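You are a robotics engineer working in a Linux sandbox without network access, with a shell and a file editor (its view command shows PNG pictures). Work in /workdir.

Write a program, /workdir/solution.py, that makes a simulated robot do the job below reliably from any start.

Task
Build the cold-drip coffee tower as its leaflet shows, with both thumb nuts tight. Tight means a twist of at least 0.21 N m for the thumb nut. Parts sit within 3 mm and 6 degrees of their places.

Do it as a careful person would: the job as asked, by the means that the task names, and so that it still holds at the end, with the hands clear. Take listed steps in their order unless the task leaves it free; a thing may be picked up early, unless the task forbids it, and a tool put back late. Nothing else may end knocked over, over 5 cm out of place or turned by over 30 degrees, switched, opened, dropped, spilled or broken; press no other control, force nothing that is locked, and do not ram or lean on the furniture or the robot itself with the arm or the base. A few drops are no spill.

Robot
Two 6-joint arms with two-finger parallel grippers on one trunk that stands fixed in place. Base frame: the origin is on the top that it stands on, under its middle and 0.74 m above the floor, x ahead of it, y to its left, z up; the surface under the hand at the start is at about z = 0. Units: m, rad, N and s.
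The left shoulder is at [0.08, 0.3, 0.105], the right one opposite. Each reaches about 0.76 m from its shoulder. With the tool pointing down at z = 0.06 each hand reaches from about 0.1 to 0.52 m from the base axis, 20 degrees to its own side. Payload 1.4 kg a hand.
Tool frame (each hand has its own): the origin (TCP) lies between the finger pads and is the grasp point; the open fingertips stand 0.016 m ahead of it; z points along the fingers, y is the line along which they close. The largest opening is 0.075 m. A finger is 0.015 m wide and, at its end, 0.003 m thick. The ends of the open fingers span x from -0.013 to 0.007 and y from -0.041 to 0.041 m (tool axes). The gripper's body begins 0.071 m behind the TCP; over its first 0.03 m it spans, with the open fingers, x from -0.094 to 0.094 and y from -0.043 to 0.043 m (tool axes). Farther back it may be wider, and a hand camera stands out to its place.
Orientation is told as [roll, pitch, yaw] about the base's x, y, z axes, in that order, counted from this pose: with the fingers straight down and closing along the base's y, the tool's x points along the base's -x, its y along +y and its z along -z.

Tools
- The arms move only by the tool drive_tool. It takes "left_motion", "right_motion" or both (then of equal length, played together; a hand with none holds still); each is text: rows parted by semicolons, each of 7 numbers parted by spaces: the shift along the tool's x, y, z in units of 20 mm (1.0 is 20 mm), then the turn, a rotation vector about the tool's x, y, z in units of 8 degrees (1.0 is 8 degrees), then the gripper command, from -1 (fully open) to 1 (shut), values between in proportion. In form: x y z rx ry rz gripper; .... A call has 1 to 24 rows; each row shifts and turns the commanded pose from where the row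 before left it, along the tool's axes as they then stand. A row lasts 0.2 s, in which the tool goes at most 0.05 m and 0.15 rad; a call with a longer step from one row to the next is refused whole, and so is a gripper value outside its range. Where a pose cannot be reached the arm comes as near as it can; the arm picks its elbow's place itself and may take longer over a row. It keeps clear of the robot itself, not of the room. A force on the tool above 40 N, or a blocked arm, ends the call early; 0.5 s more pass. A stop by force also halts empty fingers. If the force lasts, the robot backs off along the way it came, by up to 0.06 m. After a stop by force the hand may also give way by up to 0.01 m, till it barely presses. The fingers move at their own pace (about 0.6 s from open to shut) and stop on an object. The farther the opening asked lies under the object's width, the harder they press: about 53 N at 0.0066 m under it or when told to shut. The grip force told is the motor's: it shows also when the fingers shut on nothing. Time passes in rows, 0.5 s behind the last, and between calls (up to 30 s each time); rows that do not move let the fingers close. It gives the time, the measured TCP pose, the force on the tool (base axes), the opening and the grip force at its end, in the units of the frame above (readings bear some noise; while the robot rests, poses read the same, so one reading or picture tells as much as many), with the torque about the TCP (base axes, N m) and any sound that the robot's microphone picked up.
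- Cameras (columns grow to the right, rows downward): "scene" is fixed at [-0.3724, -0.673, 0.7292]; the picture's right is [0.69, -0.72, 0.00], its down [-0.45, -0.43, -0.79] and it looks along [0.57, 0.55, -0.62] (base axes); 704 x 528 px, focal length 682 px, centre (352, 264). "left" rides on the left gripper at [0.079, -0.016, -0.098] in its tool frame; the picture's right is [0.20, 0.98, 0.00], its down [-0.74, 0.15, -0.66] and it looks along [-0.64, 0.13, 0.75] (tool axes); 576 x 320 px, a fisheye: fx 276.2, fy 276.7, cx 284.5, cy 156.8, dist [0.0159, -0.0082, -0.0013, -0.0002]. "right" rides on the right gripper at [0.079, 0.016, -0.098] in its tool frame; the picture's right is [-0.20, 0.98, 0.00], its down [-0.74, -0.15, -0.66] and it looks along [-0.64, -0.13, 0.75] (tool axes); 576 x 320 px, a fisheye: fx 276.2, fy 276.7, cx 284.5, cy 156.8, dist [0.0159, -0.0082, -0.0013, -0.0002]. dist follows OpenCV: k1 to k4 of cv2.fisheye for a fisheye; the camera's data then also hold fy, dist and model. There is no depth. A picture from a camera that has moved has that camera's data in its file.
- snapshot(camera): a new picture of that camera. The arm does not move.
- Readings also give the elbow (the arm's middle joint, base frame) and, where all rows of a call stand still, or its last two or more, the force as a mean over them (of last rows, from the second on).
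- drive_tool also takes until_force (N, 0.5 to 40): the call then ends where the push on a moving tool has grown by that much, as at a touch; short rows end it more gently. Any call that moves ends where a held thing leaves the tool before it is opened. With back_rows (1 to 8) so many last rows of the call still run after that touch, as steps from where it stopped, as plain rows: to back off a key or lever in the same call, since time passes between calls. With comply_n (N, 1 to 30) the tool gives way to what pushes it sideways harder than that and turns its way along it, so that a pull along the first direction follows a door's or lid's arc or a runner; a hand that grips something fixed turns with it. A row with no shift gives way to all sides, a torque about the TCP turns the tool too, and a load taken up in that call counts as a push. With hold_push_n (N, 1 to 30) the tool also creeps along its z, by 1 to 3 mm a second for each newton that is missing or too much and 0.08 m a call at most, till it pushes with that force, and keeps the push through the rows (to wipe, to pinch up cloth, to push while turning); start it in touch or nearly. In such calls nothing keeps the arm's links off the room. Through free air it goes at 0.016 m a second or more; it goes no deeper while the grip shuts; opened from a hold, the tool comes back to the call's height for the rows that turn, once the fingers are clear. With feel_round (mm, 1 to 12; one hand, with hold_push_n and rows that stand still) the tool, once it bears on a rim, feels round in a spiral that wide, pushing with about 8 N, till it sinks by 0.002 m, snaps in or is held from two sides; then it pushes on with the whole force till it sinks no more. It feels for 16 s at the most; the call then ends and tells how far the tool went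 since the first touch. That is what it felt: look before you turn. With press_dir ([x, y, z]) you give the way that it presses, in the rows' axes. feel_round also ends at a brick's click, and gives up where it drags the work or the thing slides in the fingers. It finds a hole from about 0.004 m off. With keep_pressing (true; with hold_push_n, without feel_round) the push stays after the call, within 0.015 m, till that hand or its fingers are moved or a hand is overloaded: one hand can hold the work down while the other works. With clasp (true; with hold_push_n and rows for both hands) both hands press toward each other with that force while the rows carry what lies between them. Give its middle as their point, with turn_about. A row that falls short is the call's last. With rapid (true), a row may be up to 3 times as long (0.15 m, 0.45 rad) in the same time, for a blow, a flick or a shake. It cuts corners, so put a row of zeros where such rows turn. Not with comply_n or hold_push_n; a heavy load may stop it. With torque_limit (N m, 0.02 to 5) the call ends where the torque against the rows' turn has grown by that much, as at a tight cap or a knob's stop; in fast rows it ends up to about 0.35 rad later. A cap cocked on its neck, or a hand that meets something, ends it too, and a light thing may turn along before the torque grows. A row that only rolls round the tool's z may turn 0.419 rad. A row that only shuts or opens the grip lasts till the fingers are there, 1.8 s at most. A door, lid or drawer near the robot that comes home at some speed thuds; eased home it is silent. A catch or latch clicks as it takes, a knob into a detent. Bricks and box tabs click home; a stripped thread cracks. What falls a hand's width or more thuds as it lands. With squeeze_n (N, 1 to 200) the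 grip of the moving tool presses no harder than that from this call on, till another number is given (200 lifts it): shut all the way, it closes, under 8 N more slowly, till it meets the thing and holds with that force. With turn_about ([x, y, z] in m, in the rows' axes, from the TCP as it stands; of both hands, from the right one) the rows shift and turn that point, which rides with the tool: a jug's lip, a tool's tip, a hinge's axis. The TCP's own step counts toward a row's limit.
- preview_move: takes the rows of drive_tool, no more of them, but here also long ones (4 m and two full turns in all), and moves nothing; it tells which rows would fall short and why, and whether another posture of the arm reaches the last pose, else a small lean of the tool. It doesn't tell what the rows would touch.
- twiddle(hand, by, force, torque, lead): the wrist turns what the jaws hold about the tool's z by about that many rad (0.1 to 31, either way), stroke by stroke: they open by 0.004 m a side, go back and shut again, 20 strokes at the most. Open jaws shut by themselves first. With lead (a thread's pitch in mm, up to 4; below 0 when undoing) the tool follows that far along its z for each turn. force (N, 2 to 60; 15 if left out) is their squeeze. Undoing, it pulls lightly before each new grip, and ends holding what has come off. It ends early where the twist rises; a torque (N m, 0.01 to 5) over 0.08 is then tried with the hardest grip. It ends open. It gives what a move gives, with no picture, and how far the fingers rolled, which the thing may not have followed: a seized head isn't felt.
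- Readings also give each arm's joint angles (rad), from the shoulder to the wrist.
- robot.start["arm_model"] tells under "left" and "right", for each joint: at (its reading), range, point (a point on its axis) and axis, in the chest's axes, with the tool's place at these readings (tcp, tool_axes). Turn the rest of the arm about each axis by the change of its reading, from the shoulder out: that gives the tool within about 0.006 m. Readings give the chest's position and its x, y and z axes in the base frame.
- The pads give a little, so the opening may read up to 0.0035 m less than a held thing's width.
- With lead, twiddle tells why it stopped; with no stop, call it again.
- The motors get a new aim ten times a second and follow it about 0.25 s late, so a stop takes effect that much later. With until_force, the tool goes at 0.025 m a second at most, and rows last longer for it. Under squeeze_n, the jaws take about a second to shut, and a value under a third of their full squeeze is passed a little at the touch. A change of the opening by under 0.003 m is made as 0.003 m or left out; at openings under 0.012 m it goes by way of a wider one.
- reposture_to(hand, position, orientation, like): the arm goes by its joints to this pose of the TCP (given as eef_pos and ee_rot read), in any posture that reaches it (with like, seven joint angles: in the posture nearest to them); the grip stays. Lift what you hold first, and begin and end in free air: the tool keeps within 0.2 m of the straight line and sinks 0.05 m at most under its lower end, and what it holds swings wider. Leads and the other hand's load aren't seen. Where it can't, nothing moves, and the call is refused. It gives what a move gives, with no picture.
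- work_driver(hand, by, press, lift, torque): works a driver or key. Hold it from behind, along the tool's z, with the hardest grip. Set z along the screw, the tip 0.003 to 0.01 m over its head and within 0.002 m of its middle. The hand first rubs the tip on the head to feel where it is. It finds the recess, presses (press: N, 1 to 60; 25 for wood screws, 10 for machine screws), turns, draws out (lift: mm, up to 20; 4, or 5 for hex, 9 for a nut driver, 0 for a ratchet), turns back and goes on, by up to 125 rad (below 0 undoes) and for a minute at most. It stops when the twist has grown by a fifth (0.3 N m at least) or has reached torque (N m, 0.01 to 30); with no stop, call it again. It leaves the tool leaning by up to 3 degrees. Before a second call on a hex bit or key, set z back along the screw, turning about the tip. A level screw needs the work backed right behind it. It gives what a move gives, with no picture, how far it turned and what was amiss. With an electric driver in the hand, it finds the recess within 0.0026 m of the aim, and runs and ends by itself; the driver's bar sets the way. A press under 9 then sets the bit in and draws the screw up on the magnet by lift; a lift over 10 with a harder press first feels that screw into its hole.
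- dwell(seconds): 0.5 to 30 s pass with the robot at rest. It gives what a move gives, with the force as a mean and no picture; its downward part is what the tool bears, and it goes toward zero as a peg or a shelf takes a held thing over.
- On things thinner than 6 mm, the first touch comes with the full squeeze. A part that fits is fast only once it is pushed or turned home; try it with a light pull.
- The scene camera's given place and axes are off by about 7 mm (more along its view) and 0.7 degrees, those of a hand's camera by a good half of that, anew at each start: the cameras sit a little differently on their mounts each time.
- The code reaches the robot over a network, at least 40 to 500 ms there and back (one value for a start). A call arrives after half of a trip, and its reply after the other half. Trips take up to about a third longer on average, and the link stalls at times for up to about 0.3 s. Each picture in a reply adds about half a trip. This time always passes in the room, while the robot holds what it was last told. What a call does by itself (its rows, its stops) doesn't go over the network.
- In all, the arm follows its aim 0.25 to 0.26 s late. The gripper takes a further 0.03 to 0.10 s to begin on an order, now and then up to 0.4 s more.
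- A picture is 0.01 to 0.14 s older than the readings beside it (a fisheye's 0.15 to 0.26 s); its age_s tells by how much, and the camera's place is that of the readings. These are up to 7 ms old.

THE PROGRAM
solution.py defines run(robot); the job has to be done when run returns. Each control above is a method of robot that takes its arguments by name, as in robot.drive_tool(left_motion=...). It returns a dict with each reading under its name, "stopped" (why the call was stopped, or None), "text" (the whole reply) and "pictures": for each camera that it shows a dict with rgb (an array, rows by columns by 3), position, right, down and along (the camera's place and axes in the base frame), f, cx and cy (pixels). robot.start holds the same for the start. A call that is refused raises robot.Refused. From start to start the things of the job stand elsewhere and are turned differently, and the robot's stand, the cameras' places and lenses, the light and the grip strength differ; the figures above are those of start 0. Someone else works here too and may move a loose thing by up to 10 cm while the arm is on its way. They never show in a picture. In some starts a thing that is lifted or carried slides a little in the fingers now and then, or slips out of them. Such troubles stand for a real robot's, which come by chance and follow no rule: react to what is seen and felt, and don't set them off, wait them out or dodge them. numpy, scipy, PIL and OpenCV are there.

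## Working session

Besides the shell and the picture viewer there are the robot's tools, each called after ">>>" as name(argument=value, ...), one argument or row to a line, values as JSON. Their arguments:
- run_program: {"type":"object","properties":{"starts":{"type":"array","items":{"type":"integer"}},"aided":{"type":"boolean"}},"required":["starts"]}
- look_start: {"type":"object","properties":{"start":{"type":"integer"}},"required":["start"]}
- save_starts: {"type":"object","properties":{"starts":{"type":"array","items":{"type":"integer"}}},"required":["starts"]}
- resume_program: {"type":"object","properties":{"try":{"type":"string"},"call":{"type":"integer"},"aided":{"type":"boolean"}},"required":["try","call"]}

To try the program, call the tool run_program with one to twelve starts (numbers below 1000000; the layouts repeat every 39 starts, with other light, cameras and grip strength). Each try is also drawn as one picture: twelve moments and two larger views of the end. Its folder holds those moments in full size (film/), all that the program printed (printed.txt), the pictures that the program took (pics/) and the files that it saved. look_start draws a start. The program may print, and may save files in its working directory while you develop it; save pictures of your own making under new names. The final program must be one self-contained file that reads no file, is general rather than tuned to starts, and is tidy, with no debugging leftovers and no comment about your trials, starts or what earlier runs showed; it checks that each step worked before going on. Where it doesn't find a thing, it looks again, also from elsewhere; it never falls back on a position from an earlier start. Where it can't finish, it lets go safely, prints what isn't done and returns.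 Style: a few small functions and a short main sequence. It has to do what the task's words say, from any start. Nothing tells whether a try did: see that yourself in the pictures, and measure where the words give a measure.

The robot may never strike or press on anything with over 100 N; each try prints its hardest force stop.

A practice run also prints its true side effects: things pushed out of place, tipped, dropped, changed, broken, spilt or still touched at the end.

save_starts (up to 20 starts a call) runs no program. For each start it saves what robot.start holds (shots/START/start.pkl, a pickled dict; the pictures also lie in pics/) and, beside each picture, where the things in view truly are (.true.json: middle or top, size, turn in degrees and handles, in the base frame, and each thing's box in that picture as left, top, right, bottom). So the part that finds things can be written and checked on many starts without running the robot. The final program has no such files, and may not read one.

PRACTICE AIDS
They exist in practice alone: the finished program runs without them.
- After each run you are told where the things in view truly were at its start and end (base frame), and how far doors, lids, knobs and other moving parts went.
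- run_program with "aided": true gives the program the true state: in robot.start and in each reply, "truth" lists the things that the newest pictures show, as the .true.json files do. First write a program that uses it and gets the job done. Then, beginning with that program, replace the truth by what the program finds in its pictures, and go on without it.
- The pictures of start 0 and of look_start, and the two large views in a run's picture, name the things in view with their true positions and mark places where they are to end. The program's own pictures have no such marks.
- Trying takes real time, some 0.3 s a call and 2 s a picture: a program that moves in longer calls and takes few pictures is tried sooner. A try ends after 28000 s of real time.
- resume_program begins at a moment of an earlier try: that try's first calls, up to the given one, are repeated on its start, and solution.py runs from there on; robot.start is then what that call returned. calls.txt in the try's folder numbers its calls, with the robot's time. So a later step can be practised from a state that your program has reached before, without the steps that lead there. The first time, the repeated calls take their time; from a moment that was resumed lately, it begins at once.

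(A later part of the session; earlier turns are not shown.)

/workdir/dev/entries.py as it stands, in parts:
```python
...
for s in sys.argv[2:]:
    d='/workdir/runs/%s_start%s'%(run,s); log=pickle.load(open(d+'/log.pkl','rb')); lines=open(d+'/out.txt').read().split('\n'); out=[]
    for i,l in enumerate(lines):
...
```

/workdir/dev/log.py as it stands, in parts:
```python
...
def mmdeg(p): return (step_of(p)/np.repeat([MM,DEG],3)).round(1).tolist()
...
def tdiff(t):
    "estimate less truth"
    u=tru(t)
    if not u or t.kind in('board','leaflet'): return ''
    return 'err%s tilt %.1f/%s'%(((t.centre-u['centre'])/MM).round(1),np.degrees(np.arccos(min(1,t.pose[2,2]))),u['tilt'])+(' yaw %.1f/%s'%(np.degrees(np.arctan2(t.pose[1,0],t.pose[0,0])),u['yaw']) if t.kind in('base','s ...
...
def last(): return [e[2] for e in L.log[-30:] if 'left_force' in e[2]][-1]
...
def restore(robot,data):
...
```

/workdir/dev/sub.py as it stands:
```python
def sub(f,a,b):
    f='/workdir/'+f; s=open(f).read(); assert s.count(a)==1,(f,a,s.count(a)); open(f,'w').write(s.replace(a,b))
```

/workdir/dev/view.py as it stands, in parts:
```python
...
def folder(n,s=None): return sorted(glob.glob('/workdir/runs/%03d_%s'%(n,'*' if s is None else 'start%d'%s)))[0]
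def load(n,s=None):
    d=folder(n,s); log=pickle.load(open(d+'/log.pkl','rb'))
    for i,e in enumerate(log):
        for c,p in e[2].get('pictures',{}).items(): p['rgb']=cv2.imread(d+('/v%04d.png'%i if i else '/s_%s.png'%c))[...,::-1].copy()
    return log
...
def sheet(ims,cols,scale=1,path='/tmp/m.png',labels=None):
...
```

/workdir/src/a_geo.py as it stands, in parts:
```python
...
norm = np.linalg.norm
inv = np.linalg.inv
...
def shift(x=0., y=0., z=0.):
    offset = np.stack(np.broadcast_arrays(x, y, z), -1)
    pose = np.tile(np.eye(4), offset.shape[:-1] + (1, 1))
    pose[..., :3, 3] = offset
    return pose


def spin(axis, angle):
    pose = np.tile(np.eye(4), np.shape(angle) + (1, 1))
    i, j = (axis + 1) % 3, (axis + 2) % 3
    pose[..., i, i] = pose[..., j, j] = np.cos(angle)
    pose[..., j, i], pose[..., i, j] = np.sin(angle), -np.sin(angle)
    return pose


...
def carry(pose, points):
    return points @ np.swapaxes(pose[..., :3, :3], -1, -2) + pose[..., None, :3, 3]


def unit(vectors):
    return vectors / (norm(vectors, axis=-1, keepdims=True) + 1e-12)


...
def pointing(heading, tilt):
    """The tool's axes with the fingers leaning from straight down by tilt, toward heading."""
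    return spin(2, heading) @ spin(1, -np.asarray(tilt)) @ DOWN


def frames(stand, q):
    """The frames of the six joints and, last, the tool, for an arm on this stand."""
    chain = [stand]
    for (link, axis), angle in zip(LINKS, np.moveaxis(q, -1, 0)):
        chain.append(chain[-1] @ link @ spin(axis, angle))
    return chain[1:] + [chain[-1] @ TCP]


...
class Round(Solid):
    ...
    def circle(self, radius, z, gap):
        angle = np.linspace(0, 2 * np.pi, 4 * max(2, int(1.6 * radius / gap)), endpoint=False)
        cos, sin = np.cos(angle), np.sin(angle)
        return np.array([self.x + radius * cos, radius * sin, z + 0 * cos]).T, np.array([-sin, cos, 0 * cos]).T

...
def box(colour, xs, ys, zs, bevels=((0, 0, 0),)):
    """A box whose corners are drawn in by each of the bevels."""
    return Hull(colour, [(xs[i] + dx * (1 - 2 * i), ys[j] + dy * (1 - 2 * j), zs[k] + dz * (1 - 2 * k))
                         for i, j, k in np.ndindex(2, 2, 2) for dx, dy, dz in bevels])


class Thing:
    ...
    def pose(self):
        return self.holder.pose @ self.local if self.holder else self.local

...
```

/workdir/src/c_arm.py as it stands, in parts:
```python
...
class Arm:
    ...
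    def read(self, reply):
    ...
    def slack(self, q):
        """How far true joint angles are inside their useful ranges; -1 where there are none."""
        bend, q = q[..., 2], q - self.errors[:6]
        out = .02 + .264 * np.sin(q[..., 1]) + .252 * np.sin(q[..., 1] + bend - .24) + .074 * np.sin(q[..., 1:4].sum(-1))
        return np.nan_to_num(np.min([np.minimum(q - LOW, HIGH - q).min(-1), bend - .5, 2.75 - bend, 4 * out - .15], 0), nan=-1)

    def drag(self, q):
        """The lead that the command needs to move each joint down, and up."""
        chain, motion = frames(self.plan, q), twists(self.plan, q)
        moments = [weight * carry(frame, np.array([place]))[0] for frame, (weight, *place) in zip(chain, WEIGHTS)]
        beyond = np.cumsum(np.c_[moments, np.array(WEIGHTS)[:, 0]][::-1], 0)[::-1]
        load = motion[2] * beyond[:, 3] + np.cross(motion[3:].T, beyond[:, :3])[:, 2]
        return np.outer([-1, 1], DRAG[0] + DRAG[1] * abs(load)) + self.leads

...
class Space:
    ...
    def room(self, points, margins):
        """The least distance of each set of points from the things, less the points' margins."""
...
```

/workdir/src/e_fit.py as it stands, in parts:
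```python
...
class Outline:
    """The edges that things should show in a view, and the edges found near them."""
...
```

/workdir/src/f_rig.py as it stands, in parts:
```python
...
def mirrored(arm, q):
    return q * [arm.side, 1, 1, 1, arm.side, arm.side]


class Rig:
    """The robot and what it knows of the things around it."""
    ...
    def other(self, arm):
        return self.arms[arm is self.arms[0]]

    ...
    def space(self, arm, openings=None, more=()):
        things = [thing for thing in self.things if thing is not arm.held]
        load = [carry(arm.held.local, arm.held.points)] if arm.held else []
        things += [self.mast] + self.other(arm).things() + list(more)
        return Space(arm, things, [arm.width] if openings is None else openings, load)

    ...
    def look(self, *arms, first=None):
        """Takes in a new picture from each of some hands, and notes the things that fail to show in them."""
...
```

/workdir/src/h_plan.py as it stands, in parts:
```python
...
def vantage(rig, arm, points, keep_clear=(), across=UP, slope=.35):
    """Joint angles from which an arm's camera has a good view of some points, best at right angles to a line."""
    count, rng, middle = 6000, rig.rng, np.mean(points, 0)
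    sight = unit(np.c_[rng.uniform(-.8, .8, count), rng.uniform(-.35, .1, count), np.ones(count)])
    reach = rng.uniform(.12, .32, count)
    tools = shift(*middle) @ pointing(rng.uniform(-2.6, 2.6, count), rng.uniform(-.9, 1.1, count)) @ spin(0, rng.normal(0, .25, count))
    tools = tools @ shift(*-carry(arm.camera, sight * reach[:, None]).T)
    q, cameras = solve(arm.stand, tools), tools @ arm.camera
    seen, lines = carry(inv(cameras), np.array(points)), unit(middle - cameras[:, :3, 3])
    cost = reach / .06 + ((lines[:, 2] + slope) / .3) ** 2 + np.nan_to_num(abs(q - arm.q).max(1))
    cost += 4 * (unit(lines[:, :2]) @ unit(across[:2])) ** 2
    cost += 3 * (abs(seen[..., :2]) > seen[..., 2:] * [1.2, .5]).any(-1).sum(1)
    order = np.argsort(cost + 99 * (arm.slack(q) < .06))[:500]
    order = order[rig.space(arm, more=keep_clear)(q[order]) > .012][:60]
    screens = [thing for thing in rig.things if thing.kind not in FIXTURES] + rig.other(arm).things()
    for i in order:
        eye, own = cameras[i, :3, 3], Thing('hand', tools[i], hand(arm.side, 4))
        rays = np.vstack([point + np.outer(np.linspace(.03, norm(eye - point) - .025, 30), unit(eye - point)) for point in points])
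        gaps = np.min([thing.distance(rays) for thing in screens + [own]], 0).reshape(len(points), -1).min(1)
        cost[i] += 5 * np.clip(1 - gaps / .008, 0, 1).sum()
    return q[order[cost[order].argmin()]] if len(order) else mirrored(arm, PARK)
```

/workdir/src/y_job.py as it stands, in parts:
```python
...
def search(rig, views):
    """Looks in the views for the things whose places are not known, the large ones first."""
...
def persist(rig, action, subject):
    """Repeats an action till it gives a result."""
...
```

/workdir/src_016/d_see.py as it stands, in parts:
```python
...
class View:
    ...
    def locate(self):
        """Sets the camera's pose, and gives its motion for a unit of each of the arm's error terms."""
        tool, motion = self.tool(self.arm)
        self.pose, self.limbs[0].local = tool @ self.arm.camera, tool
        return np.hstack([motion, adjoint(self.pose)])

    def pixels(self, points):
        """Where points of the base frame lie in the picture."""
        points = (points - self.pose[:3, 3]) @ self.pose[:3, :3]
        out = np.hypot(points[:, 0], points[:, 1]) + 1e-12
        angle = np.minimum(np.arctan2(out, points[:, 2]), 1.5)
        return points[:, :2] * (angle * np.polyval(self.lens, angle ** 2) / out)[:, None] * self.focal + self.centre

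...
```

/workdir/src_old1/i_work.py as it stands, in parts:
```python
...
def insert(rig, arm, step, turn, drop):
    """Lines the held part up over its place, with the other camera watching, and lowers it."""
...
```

```bash
cd /workdir; export OMP_NUM_THREADS=1 OPENBLAS_NUM_THREADS=1; rm -rf src_old1 src_016; cp -r src src_017; cat > dev/rerun.py <<'E'
# exact replay of a logged run from a checkpoint with the code of that run (src_NNN); stops at a call and hands over the live state
import sys,types,glob,pickle,numpy as np,cv2
sys.path.insert(0,'/workdir/dev')
from view import sheet,folder
np.set_printoptions(precision=4,suppress=True,linewidth=200)
def module(src):
    S=types.ModuleType('S'); sys.modules['S']=S
    for f in sorted(glob.glob('/workdir/%s/[a-z]_*.py'%src))+['/workdir/dev/log.py']: exec(compile(open(f).read(),f,'exec'),S.__dict__)
    S.say=print; return S
class Halt(BaseException): pass
class Tape:
    class Refused(Exception): pass
    def __init__(s,d,i,stop,hook): s.d,s.i,s.stop,s.hook=d,i,stop,hook; s.log=pickle.load(open(d+'/log.pkl','rb')); s.truth=None; s.off=None
    def __getattr__(s,name):
        def call(**k):
            s.i+=1
            if s.i>s.stop: raise Halt
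            n,kk,r,_=s.log[s.i]; assert n==name,(s.i,n,name)
            if kk!=k and not s.off: s.off=s.i; print('differs from',s.i)
            s.truth=r.get('truth',s.truth)
            if s.hook: s.hook(s.i,name,k,r)
            return dict(r,pictures={c:dict(p,rgb=cv2.imread(s.d+'/v%04d.png'%s.i)[...,::-1].copy()) for c,p in r.get('pictures',{}).items()})
        return call
def rerun(S,n,s,stop,hook=None,box=None):
    "runs till the call after `stop` is about to be made; gives the rig and the frames' locals"
    d=folder(n,s); data=max([c for c in (pickle.load(open(f,'rb')) for f in glob.glob(d+'/ck_*.pkl')) if c[2]<stop],key=lambda c:c[2])
    tape=S.L=Tape(d,data[2],stop,hook); rig,parts=S.restore(tape,data); todo=list(parts)
    if box is not None: box.append(rig)
    try:
        for step in S.STEPS:
            part=todo.pop(0)[1] if todo else S.persist(rig,S.mount,step)
            if step.kind=='nut': todo.pop(0) if todo else S.persist(rig,S.screw,part)
    except Halt:
        tb=sys.exc_info()[2]; F={}
        while tb: F[tb.tb_frame.f_code.co_name]=dict(tb.tb_frame.f_locals); tb=tb.tb_next
        return rig,F
E
cat > /tmp/t.py <<'E'
import sys; sys.path.insert(0,'/workdir/dev')
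from rerun import *
S=module('src_017'); box=[]
def hook(i,name,k,r):
    a=box[0].arms[1]
    if name=='drive_tool' and 'right_motion' in k and i>578: print(i,'aim',a.aim.round(3),'rd',a.reading.round(3),'q',a.q.round(3),'drag',(a.drag(a.q)*1e3).round(0).tolist(),'bl',(a.errors[6:12]*1e3).round(1))
rig,F=rerun(S,17,20,616,hook,box)
E
python3 /tmp/t.py 2>&1 | sed 's/\.0,/,/g; s/  */ /g' | cut -c1-260 | tail -22
```

```text
580 aim [ 1.301 -0.255 2.443 1.144 0.053 -1.979] rd [ 1.274 -0.227 2.445 1.104 0.064 -2.01 ] q [ 1.256 -0.218 2.439 1.101 0.043 -2.061] drag [[-3, -33, -26, 7, -33, -0.0], [28, 3, 2, 37, -10, 28.0]] bl [2.9 0.4 0.3 0.1 0.7 1.5]
581 aim [ 1.301 -0.255 2.443 1.144 0.053 -1.979] rd [ 1.275 -0.226 2.445 1.108 0.067 -2.004] q [ 1.257 -0.217 2.438 1.105 0.047 -2.055] drag [[-3, -33, -26, 7, -33, -0.0], [28, 3, 2, 37, -10, 28.0]] bl [2.9 0.4 0.3 0.1 0.7 1.5]
583 aim [ 1.265 -0.309 2.309 1.305 0.058 -2.009] rd [ 1.253 -0.279 2.344 1.267 0.07 -2.016] q [ 1.236 -0.27 2.338 1.264 0.049 -2.068] drag [[-3, -33, -26, 7, -33, -0.0], [28, 3, 2, 37, -10, 28.0]] bl [2.9 0.4 0.3 0.1 0.7 1.5]
584 aim [ 1.176 0.324 0.943 1.041 -0.383 -0.388] rd [ 1.18 0.309 0.993 1.05 -0.346 -0.438] q [ 1.167 0.325 0.987 1.054 -0.365 -0.489] drag [[-3, -45, -28, 1, -35, -0.0], [28, 15, 4, 42, -9, 28.0]] bl [2.9 0.4 0.3 0.1 0.7 1.5]
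588 aim [ 1.156 0.579 0.744 0.975 -0.198 -0.092] rd [ 1.148 0.567 0.765 0.952 -0.193 -0.094] q [ 1.131 0.582 0.759 0.956 -0.213 -0.145] drag [[-3, -49, -28, 1, -34, 1.0], [24, 18, 1, 39, -8, 28.0]] bl [2.9 0.4 0.3 0.1 0.7 1.6]
589 aim [ 1.122 0.488 0.839 0.872 -0.195 -0.078] rd [ 1.127 0.523 0.853 0.876 -0.186 -0.092] q [ 1.115 0.54 0.847 0.881 -0.206 -0.144] drag [[-3, -45, -29, -1, -34, 1.0], [24, 18, -2, 39, -8, 28.0]] bl [2.9 0.4 0.3 0.1 0.7 1.6]
590 aim [ 1.12 0.548 0.839 0.856 -0.192 -0.078] rd [ 1.125 0.539 0.851 0.868 -0.183 -0.092] q [ 1.114 0.556 0.844 0.873 -0.203 -0.143] drag [[-4, -45, -29, -7, -34, 1.0], [24, 12, -2, 39, -9, 28.0]] bl [2.9 0.4 0.3 0.1 0.7 1.6]
593 aim [ 1.12 0.489 0.839 0.851 -0.192 -0.078] rd [ 1.124 0.531 0.854 0.862 -0.184 -0.091] q [ 1.113 0.548 0.848 0.867 -0.204 -0.142] drag [[-4, -43, -29, -9, -34, 1.0], [24, 12, -2, 39, -9, 28.0]] bl [2.9 0.3 0.3 0.1 0.7 1.5]
594 aim [ 1.12 0.488 0.841 0.847 -0.193 -0.078] rd [ 1.123 0.531 0.852 0.862 -0.186 -0.092] q [ 1.112 0.547 0.846 0.868 -0.207 -0.144] drag [[-4, -43, -29, -9, -34, 1.0], [24, 12, -2, 39, -9, 28.0]] bl [2.9 0.3 0.3 0.1 0.7 1.5]
597 aim [ 1.12 0.488 0.846 0.841 -0.193 -0.077] rd [ 1.124 0.528 0.858 0.855 -0.183 -0.091] q [ 1.113 0.544 0.852 0.861 -0.204 -0.142] drag [[-4, -43, -29, -12, -34, 1.0], [24, 12, -8, 39, -9, 21.0]] bl [2.9 0.3 0.3 0.1 0.7 1.5]
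600 aim [ 1.117 0.427 1.004 0.723 -0.225 -0.067] rd [ 1.122 0.469 0.996 0.742 -0.195 -0.089] q [ 1.11 0.487 0.99 0.748 -0.216 -0.141] drag [[-4, -43, -29, -12, -34, 1.0], [24, 12, -8, 39, -9, 21.0]] bl [2.9 0.3 0.3 0.1 0.7 1.5]
603 aim [ 1.117 0.512 0.86 0.858 -0.201 -0.066] rd [ 1.121 0.492 0.919 0.822 -0.192 -0.091] q [ 1.109 0.507 0.913 0.828 -0.213 -0.143] drag [[-4, -43, -29, -12, -34, 1.0], [24, 12, -8, 39, -9, 21.0]] bl [2.9 0.4 0.3 0.1 0.7 1.5]
604 aim [ 1.115 0.441 0.941 0.762 -0.231 -0.064] rd [ 1.12 0.475 0.964 0.763 -0.202 -0.089] q [ 1.108 0.491 0.958 0.768 -0.222 -0.141] drag [[-4, -43, -29, -9, -34, 1.0], [24, 12, -11, 39, -9, 21.0]] bl [2.9 0.4 0.3 0.1 0.7 1.5]
605 aim [ 1.113 0.441 0.95 0.757 -0.231 -0.061] rd [ 1.118 0.474 0.969 0.759 -0.207 -0.089] q [ 1.107 0.49 0.963 0.765 -0.227 -0.141] drag [[-5, -43, -29, -5, -34, 1.0], [24, 12, -16, 39, -9, 21.0]] bl [2.9 0.4 0.3 0.1 0.7 1.5]
606 aim [ 1.112 0.44 0.956 0.752 -0.231 -0.056] rd [ 1.118 0.474 0.969 0.759 -0.207 -0.087] q [ 1.107 0.49 0.963 0.765 -0.227 -0.139] drag [[-5, -43, -29, -5, -34, 1.0], [24, 12, -16, 39, -9, 27.0]] bl [2.9 0.4 0.3 0.1 0.7 1.5]
607 aim [ 1.109 0.44 0.963 0.746 -0.231 -0.055] rd [ 1.114 0.474 0.977 0.752 -0.207 -0.088] q [ 1.103 0.491 0.971 0.758 -0.227 -0.139] drag [[-5, -43, -29, -6, -34, 1.0], [24, 12, -15, 39, -9, 27.0]] bl [2.9 0.4 0.3 0.1 0.7 1.5]
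610 aim [ 1.109 0.439 0.963 0.746 -0.236 -0.05 ] rd [ 1.112 0.474 0.977 0.752 -0.215 -0.082] q [ 1.101 0.491 0.971 0.759 -0.235 -0.134] drag [[-5, -43, -29, -6, -27, 1.0], [24, 12, -15, 39, -8, 30.0]] bl [2.9 0.4 0.3 0.1 0.7 1.5]
611 aim [ 1.109 0.439 0.963 0.744 -0.24 -0.05 ] rd [ 1.112 0.473 0.978 0.753 -0.215 -0.079] q [ 1.1 0.489 0.972 0.759 -0.235 -0.131] drag [[-5, -38, -29, -6, -27, 1.0], [24, 12, -15, 39, -8, 30.0]] bl [2.9 0.4 0.3 0.1 0.7 1.5]
612 aim [ 1.109 0.439 0.964 0.74 -0.247 -0.082] rd [ 1.113 0.471 0.984 0.745 -0.217 -0.087] q [ 1.101 0.488 0.978 0.751 -0.237 -0.139] drag [[-5, -38, -29, -5, -29, 3.0], [24, 12, -18, 39, -8, 30.0]] bl [2.9 0.4 0.3 0.1 0.7 1.5]
613 aim [ 1.109 0.438 0.964 0.74 -0.248 -0.056] rd [ 1.113 0.474 0.979 0.748 -0.219 -0.085] q [ 1.101 0.49 0.973 0.755 -0.239 -0.137] drag [[-5, -38, -29, -5, -29, 3.0], [24, 12, -18, 39, -8, 29.0]] bl [2.9 0.4 0.3 0.1 0.7 1.5]
616 aim [ 1.109 0.434 0.967 0.74 -0.248 -0.082] rd [ 1.112 0.472 0.983 0.744 -0.222 -0.091] q [ 1.1 0.488 0.978 0.751 -0.242 -0.143] drag [[-5, -37, -29, -5, -29, 7.0], [24, 12, -17, 39, -8, 29.0]] bl [2.9 0.4 0.3 0.1 0.7 1.5]
```

```bash
cd /workdir; export OMP_NUM_THREADS=1 OPENBLAS_NUM_THREADS=1; cat > /tmp/t.py <<'E'
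import sys; sys.path.insert(0,'/workdir/dev')
from rerun import *
S=module('src_017')
for s,cks in (20,(2,4,5,7,9,13,15)),(4,(9,11,13,15)),(2,(9,13,15)),(3,(9,15)),(16,(9,)),(22,(9,)):
  for c in cks:
    rig,_=S.restore(None,pickle.load(open(folder(17,s)+'/ck_%d.pkl'%c,'rb')))
    print(s,c,*[(a.name[0],'mid',(a.leads.mean(0)*1e3).round().astype(int).tolist(),'half',(np.diff(a.leads,axis=0)[0]*500).round().astype(int).tolist()) for a in rig.arms])
log=pickle.load(open(folder(17,20)+'/log.pkl','rb'))
for i in 290,291,292,293: print(log[i][0],{k:(v if len(str(v))<90 else '...') for k,v in log[i][1].items()},log[i][2]['right_joint angles'],log[i][2]['left_joint angles'])
print(log[291][2]['text']); print(log[292][2]['text'][:300])
E
python3 /tmp/t.py 2>&1 | sed "s/[',]//g"
```

```text
20 2 (l mid [1 -6 -3 0 -6 2] half [-1 1 -2 1 9 -1]) (r mid [1 -2 -4 2 2 0] half [0 1 -3 -4 -1 -4])
20 4 (l mid [3 -4 0 -4 3 -1] half [0 0 0 4 4 1]) (r mid [3 3 -9 -2 -1 4] half [-3 -1 2 1 1 -1])
20 5 (l mid [0 -4 -1 -5 3 0] half [0 0 -3 7 -3 -1]) (r mid [-6 4 -15 12 -15 -2] half [-3 -2 2 1 7 -8])
20 7 (l mid [3 -1 1 -5 1 0] half [-1 1 -1 4 -3 -1]) (r mid [-4 3 -15 13 -13 -1] half [-2 3 -2 -1 5 -3])
20 9 (l mid [0 -6 3 -12 2 -3] half [1 1 2 7 1 -2]) (r mid [-3 4 -17 13 -11 -2] half [-1 7 3 -1 6 -1])
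20 13 (l mid [2 -3 -4 -2 1 3] half [-1 1 2 6 -1 -2]) (r mid [0 -5 -5 5 -9 3] half [0 1 -2 1 5 3])
20 15 (l mid [1 -4 -4 -7 -1 0] half [0 3 2 9 -1 -3]) (r mid [0 -2 -7 4 -5 1] half [-1 1 -2 0 2 0])
4 9 (l mid [1 -2 2 -7 1 1] half [1 2 -1 0 1 0]) (r mid [0 4 -12 2 0 -1] half [0 0 -2 2 4 -1])
4 11 (l mid [1 -1 2 -6 2 2] half [1 3 2 -2 2 0]) (r mid [1 0 -6 6 1 -3] half [2 0 -1 0 4 3])
4 13 (l mid [4 -7 8 -8 1 6] half [1 0 -3 -1 2 0]) (r mid [-1 -5 -1 -2 0 -4] half [2 2 0 0 -2 3])
4 15 (l mid [3 -8 8 -10 1 4] half [2 1 -3 0 2 0]) (r mid [2 -5 -5 -5 -3 3] half [1 3 1 3 1 -1])
2 9 (l mid [-1 -6 2 -4 2 0] half [-2 3 -1 0 0 -2]) (r mid [-1 -4 -3 -3 0 -2] half [0 2 1 0 -3 -3])
2 13 (l mid [0 -3 -4 -4 -1 0] half [1 6 3 8 0 -2]) (r mid [2 1 -11 -1 1 0] half [-2 3 2 4 1 -4])
2 15 (l mid [0 -1 -7 -2 0 0] half [1 2 1 6 1 -3]) (r mid [2 1 -12 -1 -1 1] half [-1 1 3 8 5 -4])
3 9 (l mid [-4 3 -1 -6 0 -1] half [2 3 -4 2 1 -1]) (r mid [0 -6 8 -5 -1 -1] half [0 -3 -5 -3 3 -2])
3 15 (l mid [2 -4 -2 -8 1 -1] half [-2 3 3 3 0 1]) (r mid [1 -9 4 -4 -3 1] half [-1 2 -2 2 2 -1])
16 9 (l mid [2 -1 0 -4 1 0] half [-1 0 -1 0 -1 -1]) (r mid [-1 -7 2 -2 4 1] half [3 -1 -1 0 -2 1])
22 9 (l mid [-2 -4 -4 -1 -2 0] half [6 2 -3 -2 -2 -4]) (r mid [-1 -2 -11 4 -3 2] half [0 0 1 1 2 0])
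Traceback (most recent call last):
  File "/tmp/t.py" line 9 in <module>
    for i in 290291292293: print(log[i][0]{k:(v if len(str(v))<90 else ...) for kv in log[i][1].items()}log[i][2][right_joint angles]log[i][2][left_joint angles])
                                                                                                                ~~~~~~~~~^^^^^^^^^^^^^^^^^^^^^^
KeyError: right_joint angles
```

```bash
cd /workdir; export OMP_NUM_THREADS=1 OPENBLAS_NUM_THREADS=1; mkdir -p cases; cat > dev/dumpv.py <<'E'
import sys; sys.path.insert(0,'/workdir/dev')
from rerun import *
import copy,time
S=module('src_017'); real=S.vantage
def van(rig,arm,points,keep_clear=(),across=S.UP,slope=.35):
    q=real(rig,arm,points,keep_clear,across,slope)
    if keep_clear:
        tape=rig.robot; rig.robot=None; rig.guesses=[]; F=sys._getframe(1).f_locals
        pickle.dump((rig,arm,points,keep_clear,across,q,F['seat'],F['turn'],F['drop']),open('cases/v_%d_%04d.pkl'%(s,tape.i),'wb')); rig.robot=tape
        raise Halt
    return q
S.vantage=van
import re
for s in map(int,sys.argv[1:]):
    L=[int(m.group(1)) for m in re.finditer(r'\[(\d+) [^\]]*\]  ENTER ',open(folder(17,s)+'/out.txt').read())]
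    cks=[int(m.group(1)) for m in re.finditer(r'\[(\d+) [^\]]*\] CHECKPOINT',open(folder(17,s)+'/out.txt').read())]
    for c in cks:
        nx=[i for i in L if i>c]
        if nx and not any(c<k<nx[0] for k in cks):
            t=time.time(); 
            try: rerun(S,17,s,nx[0]+8)
            except Exception as e: print(s,c,'err',repr(e)[:100])
E
(timeout 560 python3 dev/dumpv.py 1 2 16 > /tmp/a.txt 2>&1 &  timeout 560 python3 dev/dumpv.py 22 20 4 > /tmp/b.txt 2>&1; wait); cat /tmp/a.txt /tmp/b.txt | grep -v Setback | head; ls cases | wc -l; du -sh cases
```

```text
68
309M	cases
```

```bash
cd /workdir; export OMP_NUM_THREADS=1 OPENBLAS_NUM_THREADS=1; cat dev/sub.py; python3 - <<'E'
import sys; sys.path.insert(0,'dev')
from sub import sub
sub('src/h_plan.py','''    count, rng, middle = 6000, rig.rng, np.mean(points, 0)
    sight = unit(np.c_[rng.uniform(-.8, .8, count), rng.uniform(-.35, .1, count), np.ones(count)])
    reach = rng.uniform(.12, .32, count)
    tools = shift(*middle) @ pointing(rng.uniform(-2.6, 2.6, count), rng.uniform(-.9, 1.1, count)) @ spin(0, rng.normal(0, .25, count))''',
'''    count, rng, middle = 30000, rig.rng, np.mean(points, 0)
    sight = unit(np.c_[rng.uniform(-.85, .85, count), rng.uniform(-.42, .15, count), np.ones(count)])
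    reach = rng.uniform(.12, .42, count)
    tools = shift(*middle) @ pointing(rng.uniform(-np.pi, np.pi, count), rng.uniform(-.9, 1.1, count)) @ spin(0, rng.normal(0, .35, count))''')
sub('src/h_plan.py','''    order = np.argsort(cost + 99 * (arm.slack(q) < .06))[:500]
    order = order[rig.space(arm, more=keep_clear)(q[order]) > .012][:60]
''','''    order, space = np.argsort(cost), rig.space(arm, more=keep_clear)
    order = order[arm.slack(q[order]) > .06]
    order = np.array(list(islice((i for some in np.array_split(order, 60) for i in some[space(q[some]) > .012]), 80)))
''')
E
cat > dev/vantest.py <<'E'
import sys; sys.path.insert(0,'/workdir/dev')
from rerun import *
import time
S=module('src')
for f in sorted(glob.glob('cases/v_*.pkl'))[int(sys.argv[1])::int(sys.argv[2])]:
    rig,arm,pts,keep,across,q0,seat,turn,drop=pickle.load(open(f,'rb')); mid=np.mean(pts,0)
    def tell(q,across):
        if np.allclose(q,S.mirrored(arm,S.PARK)): return 'PARK',across
        cam=S.frames(arm.stand,q)[-1]@arm.camera; v=mid-cam[:3,3]
        return 'd%.0f x%.0f e%.0f'%(100*S.norm(v),np.degrees(np.arccos(abs(S.unit(v[:2])@S.unit(across[:2])))),np.degrees(np.arcsin(-S.unit(v)[2]))),v
    t=time.time(); q1=S.vantage(rig,arm,pts,keep,across); t=time.time()-t; a,v=tell(q1,across); arm.q=q1; q2=S.vantage(rig,arm,pts,keep,v)
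    print(f[8:-4],seat.kind[:5],arm.name[0],tell(q0,across)[0],'->',a,'| then',tell(q2,v)[0],'%.1fs'%t,flush=True)
E
(python3 dev/vantest.py 0 2 > /tmp/a.txt 2>&1 & python3 dev/vantest.py 1 2 > /tmp/b.txt 2>&1; wait); sort /tmp/a.txt /tmp/b.txt
```

```text
def sub(f,a,b):
    f='/workdir/'+f; s=open(f).read(); assert s.count(a)==1,(f,a,s.count(a)); open(f,'w').write(s.replace(a,b))
16_0061 caraf r PARK -> d34 x87 e20 | then d36 x2 e17 10.6s
16_0097 tube l d22 x32 e12 -> d23 x30 e8 | then d20 x3 e10 1.7s
16_0142 tube l d25 x2 e13 -> d26 x77 e42 | then d20 x85 e6 1.7s
16_0228 shelf l PARK -> d29 x74 e-10 | then d25 x12 e6 2.3s
16_0282 groun r d25 x49 e21 -> d28 x71 e28 | then d23 x64 e32 4.7s
16_0326 strai r d22 x43 e28 -> d20 x75 e33 | then d23 x85 e21 4.8s
16_0372 tube r d27 x88 e34 -> d26 x85 e27 | then d25 x23 e21 1.9s
16_0409 tube l d27 x14 e18 -> d28 x76 e-5 | then d23 x37 e1 1.7s
16_0520 shelf l PARK -> d21 x4 e-19 | then d23 x2 e-15 2.2s
16_0574 nut l d22 x25 e7 -> d18 x42 e8 | then d18 x3 e9 1.8s
1_0061 caraf r PARK -> d35 x55 e17 | then d30 x66 e17 4.8s
1_0099 tube l PARK -> PARK | then PARK 1.4s
1_0134 tube l d25 x63 e14 -> d26 x59 e17 | then d17 x71 e38 2.5s
1_0171 shelf r d28 x80 e9 -> d27 x73 e13 | then d27 x85 e3 1.0s
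1_0229 groun r d29 x78 e31 -> d27 x89 e28 | then d23 x21 e18 4.1s
1_0277 strai r d32 x74 e11 -> d26 x77 e19 | then d24 x25 e20 2.9s
1_0313 tube l PARK -> PARK | then PARK 0.8s
1_0359 tube r d31 x77 e12 -> d29 x88 e10 | then d30 x54 e9 1.2s
1_0403 shelf r d31 x82 e11 -> d25 x81 e21 | then d28 x9 e11 1.3s
1_0459 nut l PARK -> PARK | then PARK 0.9s
20_0065 caraf r d28 x88 e15 -> d28 x74 e14 | then d31 x36 e17 3.7s
20_0107 tube l d30 x88 e5 -> d26 x88 e10 | then d22 x64 e21 3.9s
20_0145 tube l d21 x40 e8 -> d22 x45 e8 | then d20 x4 e10 2.3s
20_0245 shelf r d29 x65 e6 -> d28 x74 e8 | then d30 x57 e6 2.7s
20_0394 strai r d28 x73 e15 -> d26 x74 e17 | then d24 x26 e17 3.2s
20_0430 tube r d31 x85 e19 -> d26 x77 e19 | then d28 x31 e13 1.4s
20_0471 tube r d27 x76 e11 -> d24 x80 e17 | then d26 x35 e12 2.3s
20_0523 shelf r d25 x76 e5 -> d26 x79 e7 | then d22 x59 e-3 1.3s
20_0584 nut l d24 x46 e3 -> d19 x52 e1 | then d25 x45 e8 2.4s
20_1002 nut r d29 x68 e4 -> d30 x89 e23 | then d22 x78 e37 2.9s
20_1217 flask r d28 x71 e11 -> d21 x61 e25 | then d23 x11 e18 2.6s
20_1257 lid r d30 x68 e15 -> d22 x76 e18 | then d26 x5 e15 1.5s
22_0059 caraf r d28 x71 e21 -> d28 x65 e18 | then d33 x64 e26 5.8s
22_0096 tube l PARK -> PARK | then PARK 1.3s
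22_0134 tube r d27 x61 e8 -> d30 x84 e24 | then d21 x79 e25 2.2s
22_0337 shelf r d28 x38 e2 -> d25 x46 e3 | then d26 x74 e49 3.2s
22_0373 groun r PARK -> d27 x65 e38 | then d26 x83 e17 8.1s
22_0411 strai r d28 x67 e18 -> d27 x86 e17 | then d20 x78 e30 4.2s
22_0453 tube r d28 x89 e30 -> d28 x78 e11 | then d25 x65 e11 2.4s
22_0490 tube l d26 x59 e5 -> d26 x88 e22 | then d24 x77 e20 2.7s
22_0528 shelf r d29 x41 e-4 -> d32 x75 e1 | then d28 x61 e7 4.6s
22_0585 nut l PARK -> PARK | then PARK 1.7s
2_0061 caraf l PARK -> d29 x76 e14 | then d31 x58 e16 6.8s
2_0101 tube r d22 x18 e-11 -> d23 x45 e9 | then d19 x58 e20 1.5s
2_0146 tube r d30 x55 e18 -> d20 x48 e28 | then d24 x78 e45 2.0s
2_0179 shelf l d24 x57 e-1 -> d29 x77 e19 | then d26 x54 e3 2.3s
2_0218 groun r d23 x74 e23 -> d27 x70 e22 | then d29 x69 e23 7.9s
2_0261 strai r d30 x87 e10 -> d25 x58 e13 | then d23 x67 e20 7.0s
2_0300 tube l d28 x54 e23 -> d29 x76 e26 | then d24 x48 e25 2.4s
2_0336 tube l d32 x75 e8 -> d26 x83 e21 | then d29 x78 e14 3.6s
2_0376 shelf l d32 x90 e9 -> d33 x66 e14 | then d34 x58 e4 3.1s
2_0438 nut r PARK -> d23 x33 e-6 | then d19 x54 e33 2.2s
2_0660 nut l d31 x66 e12 -> d28 x89 e26 | then d27 x51 e10 3.0s
2_0895 flask l d25 x58 e25 -> d24 x65 e24 | then d19 x45 e21 2.3s
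2_0935 lid l d31 x74 e14 -> d21 x60 e14 | then d27 x12 e19 1.8s
4_0123 caraf l d29 x54 e14 -> d30 x65 e16 | then d30 x63 e14 2.2s
4_0156 tube l d31 x68 e9 -> d25 x67 e3 | then d32 x25 e18 2.4s
4_0195 tube l d31 x76 e12 -> d23 x77 e32 | then d26 x29 e10 0.3s
4_0234 shelf l d29 x88 e8 -> d30 x82 e7 | then d31 x37 e10 0.6s
4_0276 groun l d30 x63 e14 -> d26 x60 e27 | then d29 x15 e22 1.4s
4_0312 strai l d26 x68 e25 -> d26 x63 e25 | then d22 x1 e25 1.1s
4_0354 tube l d30 x86 e4 -> d24 x81 e22 | then d32 x42 e18 1.9s
4_0388 tube l d31 x82 e7 -> d28 x83 e14 | then d33 x9 e27 0.4s
4_0521 shelf l d31 x45 e8 -> d35 x69 e13 | then d37 x51 e5 1.9s
4_0621 nut l d29 x77 e26 -> d25 x78 e16 | then d22 x15 e23 1.6s
4_0905 nut l d32 x72 e3 -> d32 x85 e10 | then d29 x37 e13 0.5s
4_1151 flask l d29 x77 e18 -> d24 x82 e16 | then d23 x49 e24 0.7s
4_1194 lid l d29 x54 e19 -> d32 x85 e14 | then d28 x32 e16 0.7s
```

```bash
cd /workdir; export OMP_NUM_THREADS=1 OPENBLAS_NUM_THREADS=1; cat > /tmp/t.py <<'E'
import sys; sys.path.insert(0,'/workdir/dev')
from rerun import *
S=module('src')
for f in ['1_0099','1_0459','22_0096','22_0585','16_0520','20_0145']:
    rig,arm,pts,keep,across,q0,seat,turn,drop=pickle.load(open('cases/v_%s.pkl'%f,'rb')); mid=np.mean(pts,0)
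    sp=rig.space(arm,more=keep); P=S.mirrored(arm,S.PARK); ch=S.frames(arm.stand,P)
    print(f,mid,'holder q',rig.other(arm).q,'park room',sp(P),'upper balls',[(round(1e3*float(sp.room(S.carry(ch[1],c[None])[None],sp.balls[0][2])[0]))) for c in sp.balls[0][1]])
    rng=np.random.default_rng(0); q=rng.uniform(S.LOW,S.HIGH,(60000,6)); cam=S.frames(arm.stand,q)[-1]@arm.camera; s=S.carry(S.inv(cam),mid[None])[:,0]; d=S.norm(s,axis=1)
    ok=(abs(s[:,0])<.9*s[:,2])&(s[:,1]>-.42*s[:,2])&(s[:,1]<.15*s[:,2])&(d<.5)&(arm.slack(q)>.06); q,d=q[ok],d[ok]; r=sp(q); print('  n',len(q),'rooms>0',(r>0).sum(),'>.012',(r>.012).sum(),'max',r.max())
    for i in np.argsort(d+9*(r<min(.012,r.max()-.004)))[:4]: print('    ',q[i].round(2),'d %.2f r %.3f'%(d[i],r[i]),S.frames(arm.stand,q[i])[-1][:3,2:].T.round(2).tolist())
E
python3 /tmp/t.py
```

```text
1_0099 [0.1627 0.2219 0.232 ] holder q [ 1.2507  0.3358  1.0437  0.655  -0.3992 -0.1632] park room -0.016614729660373584 upper balls [-17, 2, 19, 18, 22, 25, 25, 25, 25, 25]
  n 27 rooms>0 0 >.012 0 max -0.04811057927936837
     [ 0.87 -1.05  2.43  1.25  1.15  0.32] d 0.10 r -0.048 [[0.83, -0.44, -0.34], [0.21, 0.25, 0.19]]
     [-0.74 -0.6   1.99  1.06  0.04  0.24] d 0.04 r -0.114 [[0.46, -0.46, -0.76], [0.22, 0.15, 0.22]]
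     [-0.43 -0.27  1.85  1.41  0.66  0.48] d 0.04 r -0.088 [[-0.13, -0.61, -0.78], [0.19, 0.14, 0.2]]
     [-1.85 -0.4   2.51  1.43 -1.05  0.89] d 0.06 r -0.073 [[0.89, -0.06, -0.45], [0.19, 0.17, 0.17]]
1_0459 [0.162  0.2203 0.2319] holder q [1.4108 0.5335 0.7444 1.0247 0.1637 0.1789] park room 0.0012147736084756472 upper balls [17, 8, 6, 4, 3, 1, 25, 25, 25, 25]
  n 26 rooms>0 0 >.012 0 max -0.05419337803406402
     [ 0.76 -0.89  2.51  1.24  0.97 -0.34] d 0.07 r -0.055 [[0.69, -0.49, -0.54], [0.21, 0.24, 0.16]]
     [ 0.87 -1.05  2.43  1.25  1.15  0.32] d 0.10 r -0.054 [[0.83, -0.44, -0.34], [0.21, 0.25, 0.19]]
     [-0.74 -0.6   1.99  1.06  0.04  0.24] d 0.04 r -0.109 [[0.46, -0.46, -0.76], [0.22, 0.15, 0.22]]
     [-0.43 -0.27  1.85  1.41  0.66  0.48] d 0.04 r -0.083 [[-0.13, -0.61, -0.78], [0.19, 0.14, 0.2]]
22_0096 [0.1655 0.146  0.2269] holder q [ 1.1679  0.1746  1.2024  0.8531 -0.6693 -0.5511] park room 0.025 upper balls [25, 25, 25, 25, 25, 25, 25, 25, 25, 25]
  n 65 rooms>0 0 >.012 0 max -0.01125396322942017
     [ 0.59 -0.58  2.55  1.25  1.44  1.69] d 0.23 r -0.011 [[0.55, -0.83, -0.12], [0.25, 0.24, 0.15]]
     [-1.47 -0.68  2.14  1.43  0.12  1.92] d 0.04 r -0.068 [[-0.08, -0.26, -0.96], [0.1, 0.14, 0.17]]
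     [-0.15 -0.39  2.42  0.91  0.92 -1.04] d 0.04 r -0.068 [[0.0, -0.81, -0.59], [0.21, 0.12, 0.15]]
     [-1.27 -0.25  1.89  1.07 -0.72  0.27] d 0.05 r -0.103 [[0.73, -0.11, -0.67], [0.24, 0.1, 0.22]]
22_0585 [0.1648 0.1466 0.2267] holder q [1.4435 0.2788 1.0834 1.0457 0.2872 0.1572] park room 0.025 upper balls [25, 25, 25, 25, 25, 25, 25, 25, 25, 25]
  n 61 rooms>0 0 >.012 0 max -0.00758181855680784
     [ 0.59 -0.58  2.55  1.25  1.44  1.69] d 0.23 r -0.008 [[0.55, -0.83, -0.12], [0.25, 0.24, 0.15]]
     [-1.47 -0.68  2.14  1.43  0.12  1.92] d 0.04 r -0.094 [[-0.08, -0.26, -0.96], [0.1, 0.14, 0.17]]
     [-0.15 -0.39  2.42  0.91  0.92 -1.04] d 0.04 r -0.064 [[0.0, -0.81, -0.59], [0.21, 0.12, 0.15]]
     [-1.27 -0.25  1.89  1.07 -0.72  0.27] d 0.05 r -0.122 [[0.73, -0.11, -0.67], [0.24, 0.1, 0.22]]
16_0520 [0.195  0.1065 0.2312] holder q [1.3765 0.2464 1.0412 1.1807 0.148  0.2013] park room 0.025 upper balls [25, 25, 25, 25, 25, 25, 25, 25, 25, 25]
  n 94 rooms>0 1 >.012 1 max 0.014238580080165923
     [ 0.56 -0.39  2.13  1.19  1.32  1.85] d 0.30 r 0.014 [[0.56, -0.8, -0.23], [0.32, 0.29, 0.22]]
     [-1.55 -0.31  2.62  0.26 -1.24  1.73] d 0.06 r -0.067 [[0.95, -0.15, -0.26], [0.23, 0.09, 0.17]]
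     [-1.11 -0.26  1.73  1.21 -0.79 -0.5 ] d 0.07 r -0.126 [[0.79, 0.03, -0.62], [0.26, 0.12, 0.25]]
     [-1.47 -0.12  1.89  1.36 -1.43 -0.97] d 0.07 r -0.096 [[0.99, 0.1, -0.12], [0.24, 0.1, 0.25]]
20_0145 [0.2725 0.1943 0.2313] holder q [ 1.0713  0.3718  1.0051  0.6676 -0.3001 -0.1305] park room 0.025 upper balls [25, 25, 25, 25, 25, 25, 25, 25, 25, 25]
  n 112 rooms>0 8 >.012 4 max 0.025
     [ 0.69 -0.68  1.98  1.11  1.05  1.09] d 0.21 r 0.015 [[0.81, -0.46, -0.35], [0.28, 0.32, 0.28]]
     [ 1.16 -0.75  2.41  1.    1.4   1.66] d 0.28 r 0.025 [[0.94, -0.32, -0.13], [0.27, 0.39, 0.22]]
     [ 1.03 -0.44  2.21  1.35  1.42 -1.77] d 0.28 r 0.025 [[0.85, -0.51, -0.14], [0.29, 0.36, 0.3]]
     [-2.16 -0.57  2.18  1.22 -1.4  -1.67] d 0.30 r 0.025 [[0.8, -0.59, -0.15], [0.09, 0.07, 0.24]]
```

```bash
cd /workdir; export OMP_NUM_THREADS=1 OPENBLAS_NUM_THREADS=1; cat >> dev/rerun.py <<'E'
def overlay(S,v,things,scene,k=6,at=None,r=45,gam=.8):
    v.locate(); o=S.Outline(v,things,scene); o.search(4); m=cv2.resize((255*(v.rgb/255.)**gam).astype('u1'),None,fx=k,fy=k,interpolation=cv2.INTER_CUBIC)
    good=((o.strength*np.exp(-o.found**2)).sum(1)>.15)
    for p,g in zip(o.pixels,good): cv2.circle(m,tuple(((p+.5)*k*16-8).round().astype(int)),20,(0,255,0) if g else (255,0,0),-1,cv2.LINE_AA,4)
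    if at is not None:
        c=(v.pixels(np.array([at]))[0]*k).astype(int).clip(-200,3600); r*=k; m=np.pad(m,((r+900,r+1900),(r+900,r+900),(0,0)))[c[1]+900:c[1]+900+2*r,c[0]+900:c[0]+900+2*r]
    return np.ascontiguousarray(m[::-1,::-1])
def watch_looks(S,f):
    "calls f(rig,views,call) after each absorb"
    real=S.Rig.absorb
    def absorb(rig,views,*a):
        real(rig,views,*a); f(rig,views,rig.robot.i)
    S.Rig.absorb=absorb
E
cat > /tmp/t.py <<'E'
import sys; sys.path.insert(0,'/workdir/dev')
from rerun import *
S=module('src_017'); ims=[]
def f(rig,views,i):
    a=rig.arms[1]
    if i in (455,458,461,465,471,500,525):
        t=a.held or min((t for t in rig.things if t.kind=='nut'),key=lambda t:S.norm(t.centre-a.pose[:3,3]))
        print(i,S.mmdeg(S.inv(a.pose)@t.pose@S.shift(z=.009)),S.tdiff(t))
        if i in(458,461,471,525): ims.append(overlay(S,views[0],rig.things,rig.things+rig.fixed,5,t.centre,45))
watch_looks(S,f)
rerun(S,17,1,526); sheet(ims,4,1)
E
python3 /tmp/t.py
```

```text
455 [2.6, -0.1, 13.1, 55.2, -118.2, -25.2] err[-6.2 -5.8  2.6] tilt 2.5/0
458 [1.4, 0.1, 14.1, 55.9, -120.1, -26.2] err[-5.4 -5.7  2.1] tilt 1.3/0
461 [0.7, -0.0, 16.2, 54.2, -116.2, -27.8] err[ 0.7 -0.2  2. ] tilt 5.1/0
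465 [0.0, -0.1, 17.3, 54.1, -116.3, -28.0] err[1.  0.9 1.2] tilt 0.2/5
471 [-0.4, -0.2, 18.0, 54.1, -116.4, -28.1] err[2.2 1.3 1.9] tilt 0.4/5
500 [-1.9, -0.5, 20.3, 53.9, -116.4, -28.7] err[4.4 3.6 1.2] tilt 0.2/5
525 [-2.5, -0.6, 21.2, 54.1, -116.7, -28.6] err[3.8 4.8 0.6] tilt 0.6/5
```

View /tmp/m.png

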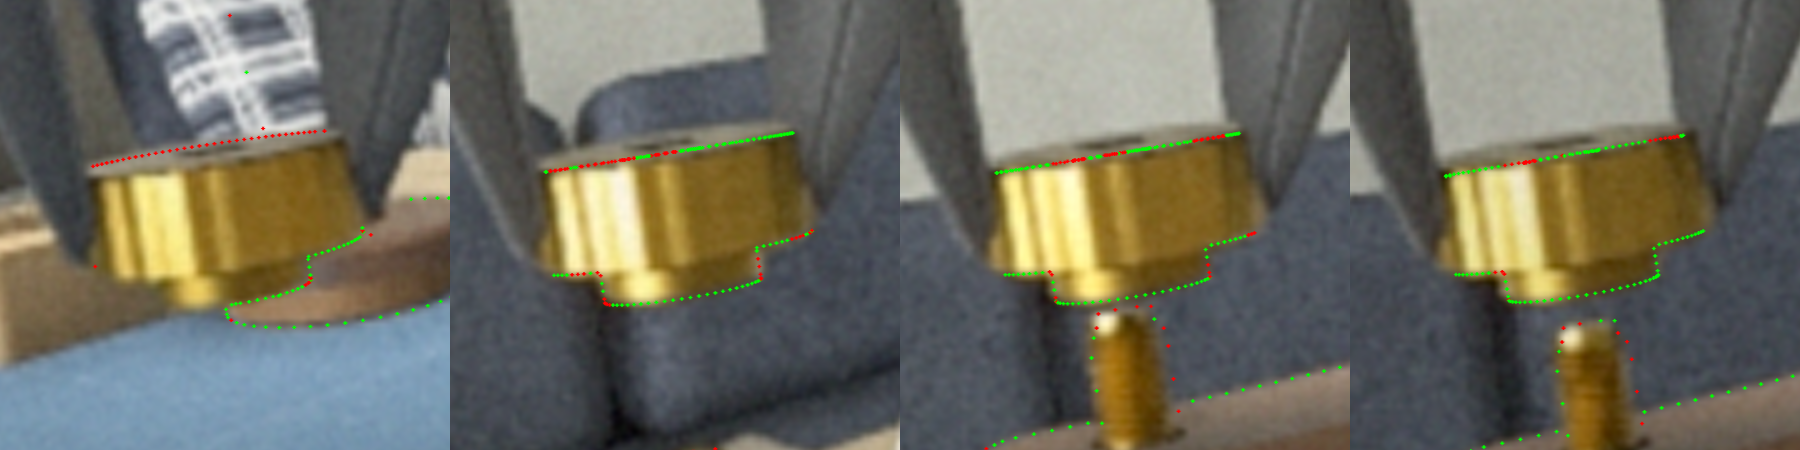

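```bash
cd /workdir; export OMP_NUM_THREADS=1 OPENBLAS_NUM_THREADS=1; cat > dev/dumpt.py <<'E'
# in-hand movements between looks, and states at which the tracker jumped
import sys; sys.path.insert(0,'/workdir/dev')
from rerun import *
import re
S=module('src_017'); look=S.Rig.look; last={}
def look2(rig,*arms,first=None):
    F=sys._getframe(1).f_locals
    def f2(views):
        t=F['thing']; tape=rig.robot; rig.robot=None; rig.guesses=[]; blob=pickle.dumps((rig,t,F['pivot'],views,tape.truth)); rig.robot=tape; p=t.local
        first(views)
        if t.local is not p: open('cases/t_%d_%04d.pkl'%(s,tape.i),'wb').write(blob); print(s,tape.i,'JUMP',t.kind,'held' if t.holder else 'free',S.mmdeg(S.inv(p)@t.local),S.tdiff(t),flush=True)
    look(rig,*arms,first=first and f2)
    for a in rig.arms:
        t=a.held
        if t:
            c=S.carry(t.local,t.middle[None])[0]
            if last.get('g') is a.grasp and S.norm(c-last['c'])>.0025: print(s,rig.robot.i,'moved',t.kind,'tool',((c-last['c'])*1e3).round(1),'world z %.1f'%(1e3*a.pose[2,:3]@(c-last['c'])),'turn',S.mmdeg(t.local@S.inv(last['l']))[4],S.tdiff(t),flush=True)
            last.update(g=a.grasp,c=c,l=t.local)
S.Rig.look=look2
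def noscrew(rig,nut): raise Halt
S.screw=noscrew
for s in map(int,sys.argv[1:]):
    cks=sorted(c[2] for c in (pickle.load(open(f,'rb')) for f in glob.glob(folder(17,s)+'/ck_*.pkl')))
    for a,b in zip(cks,cks[1:]):
        try: rerun(S,17,s,b)
        except Exception as e: print(s,a,'err',repr(e)[:100])
E
(python3 dev/dumpt.py 20 2 3 16 1 > /tmp/a.txt 2>&1 &  python3 dev/dumpt.py 4 6 22 24 > /tmp/b.txt 2>&1; wait); cat /tmp/a.txt /tmp/b.txt | grep -v Setback | cut -c1-150
```

```text
Still running in the background as job /tmp/bash_jobs.1000/3149961f2486 (pid 4176).
```

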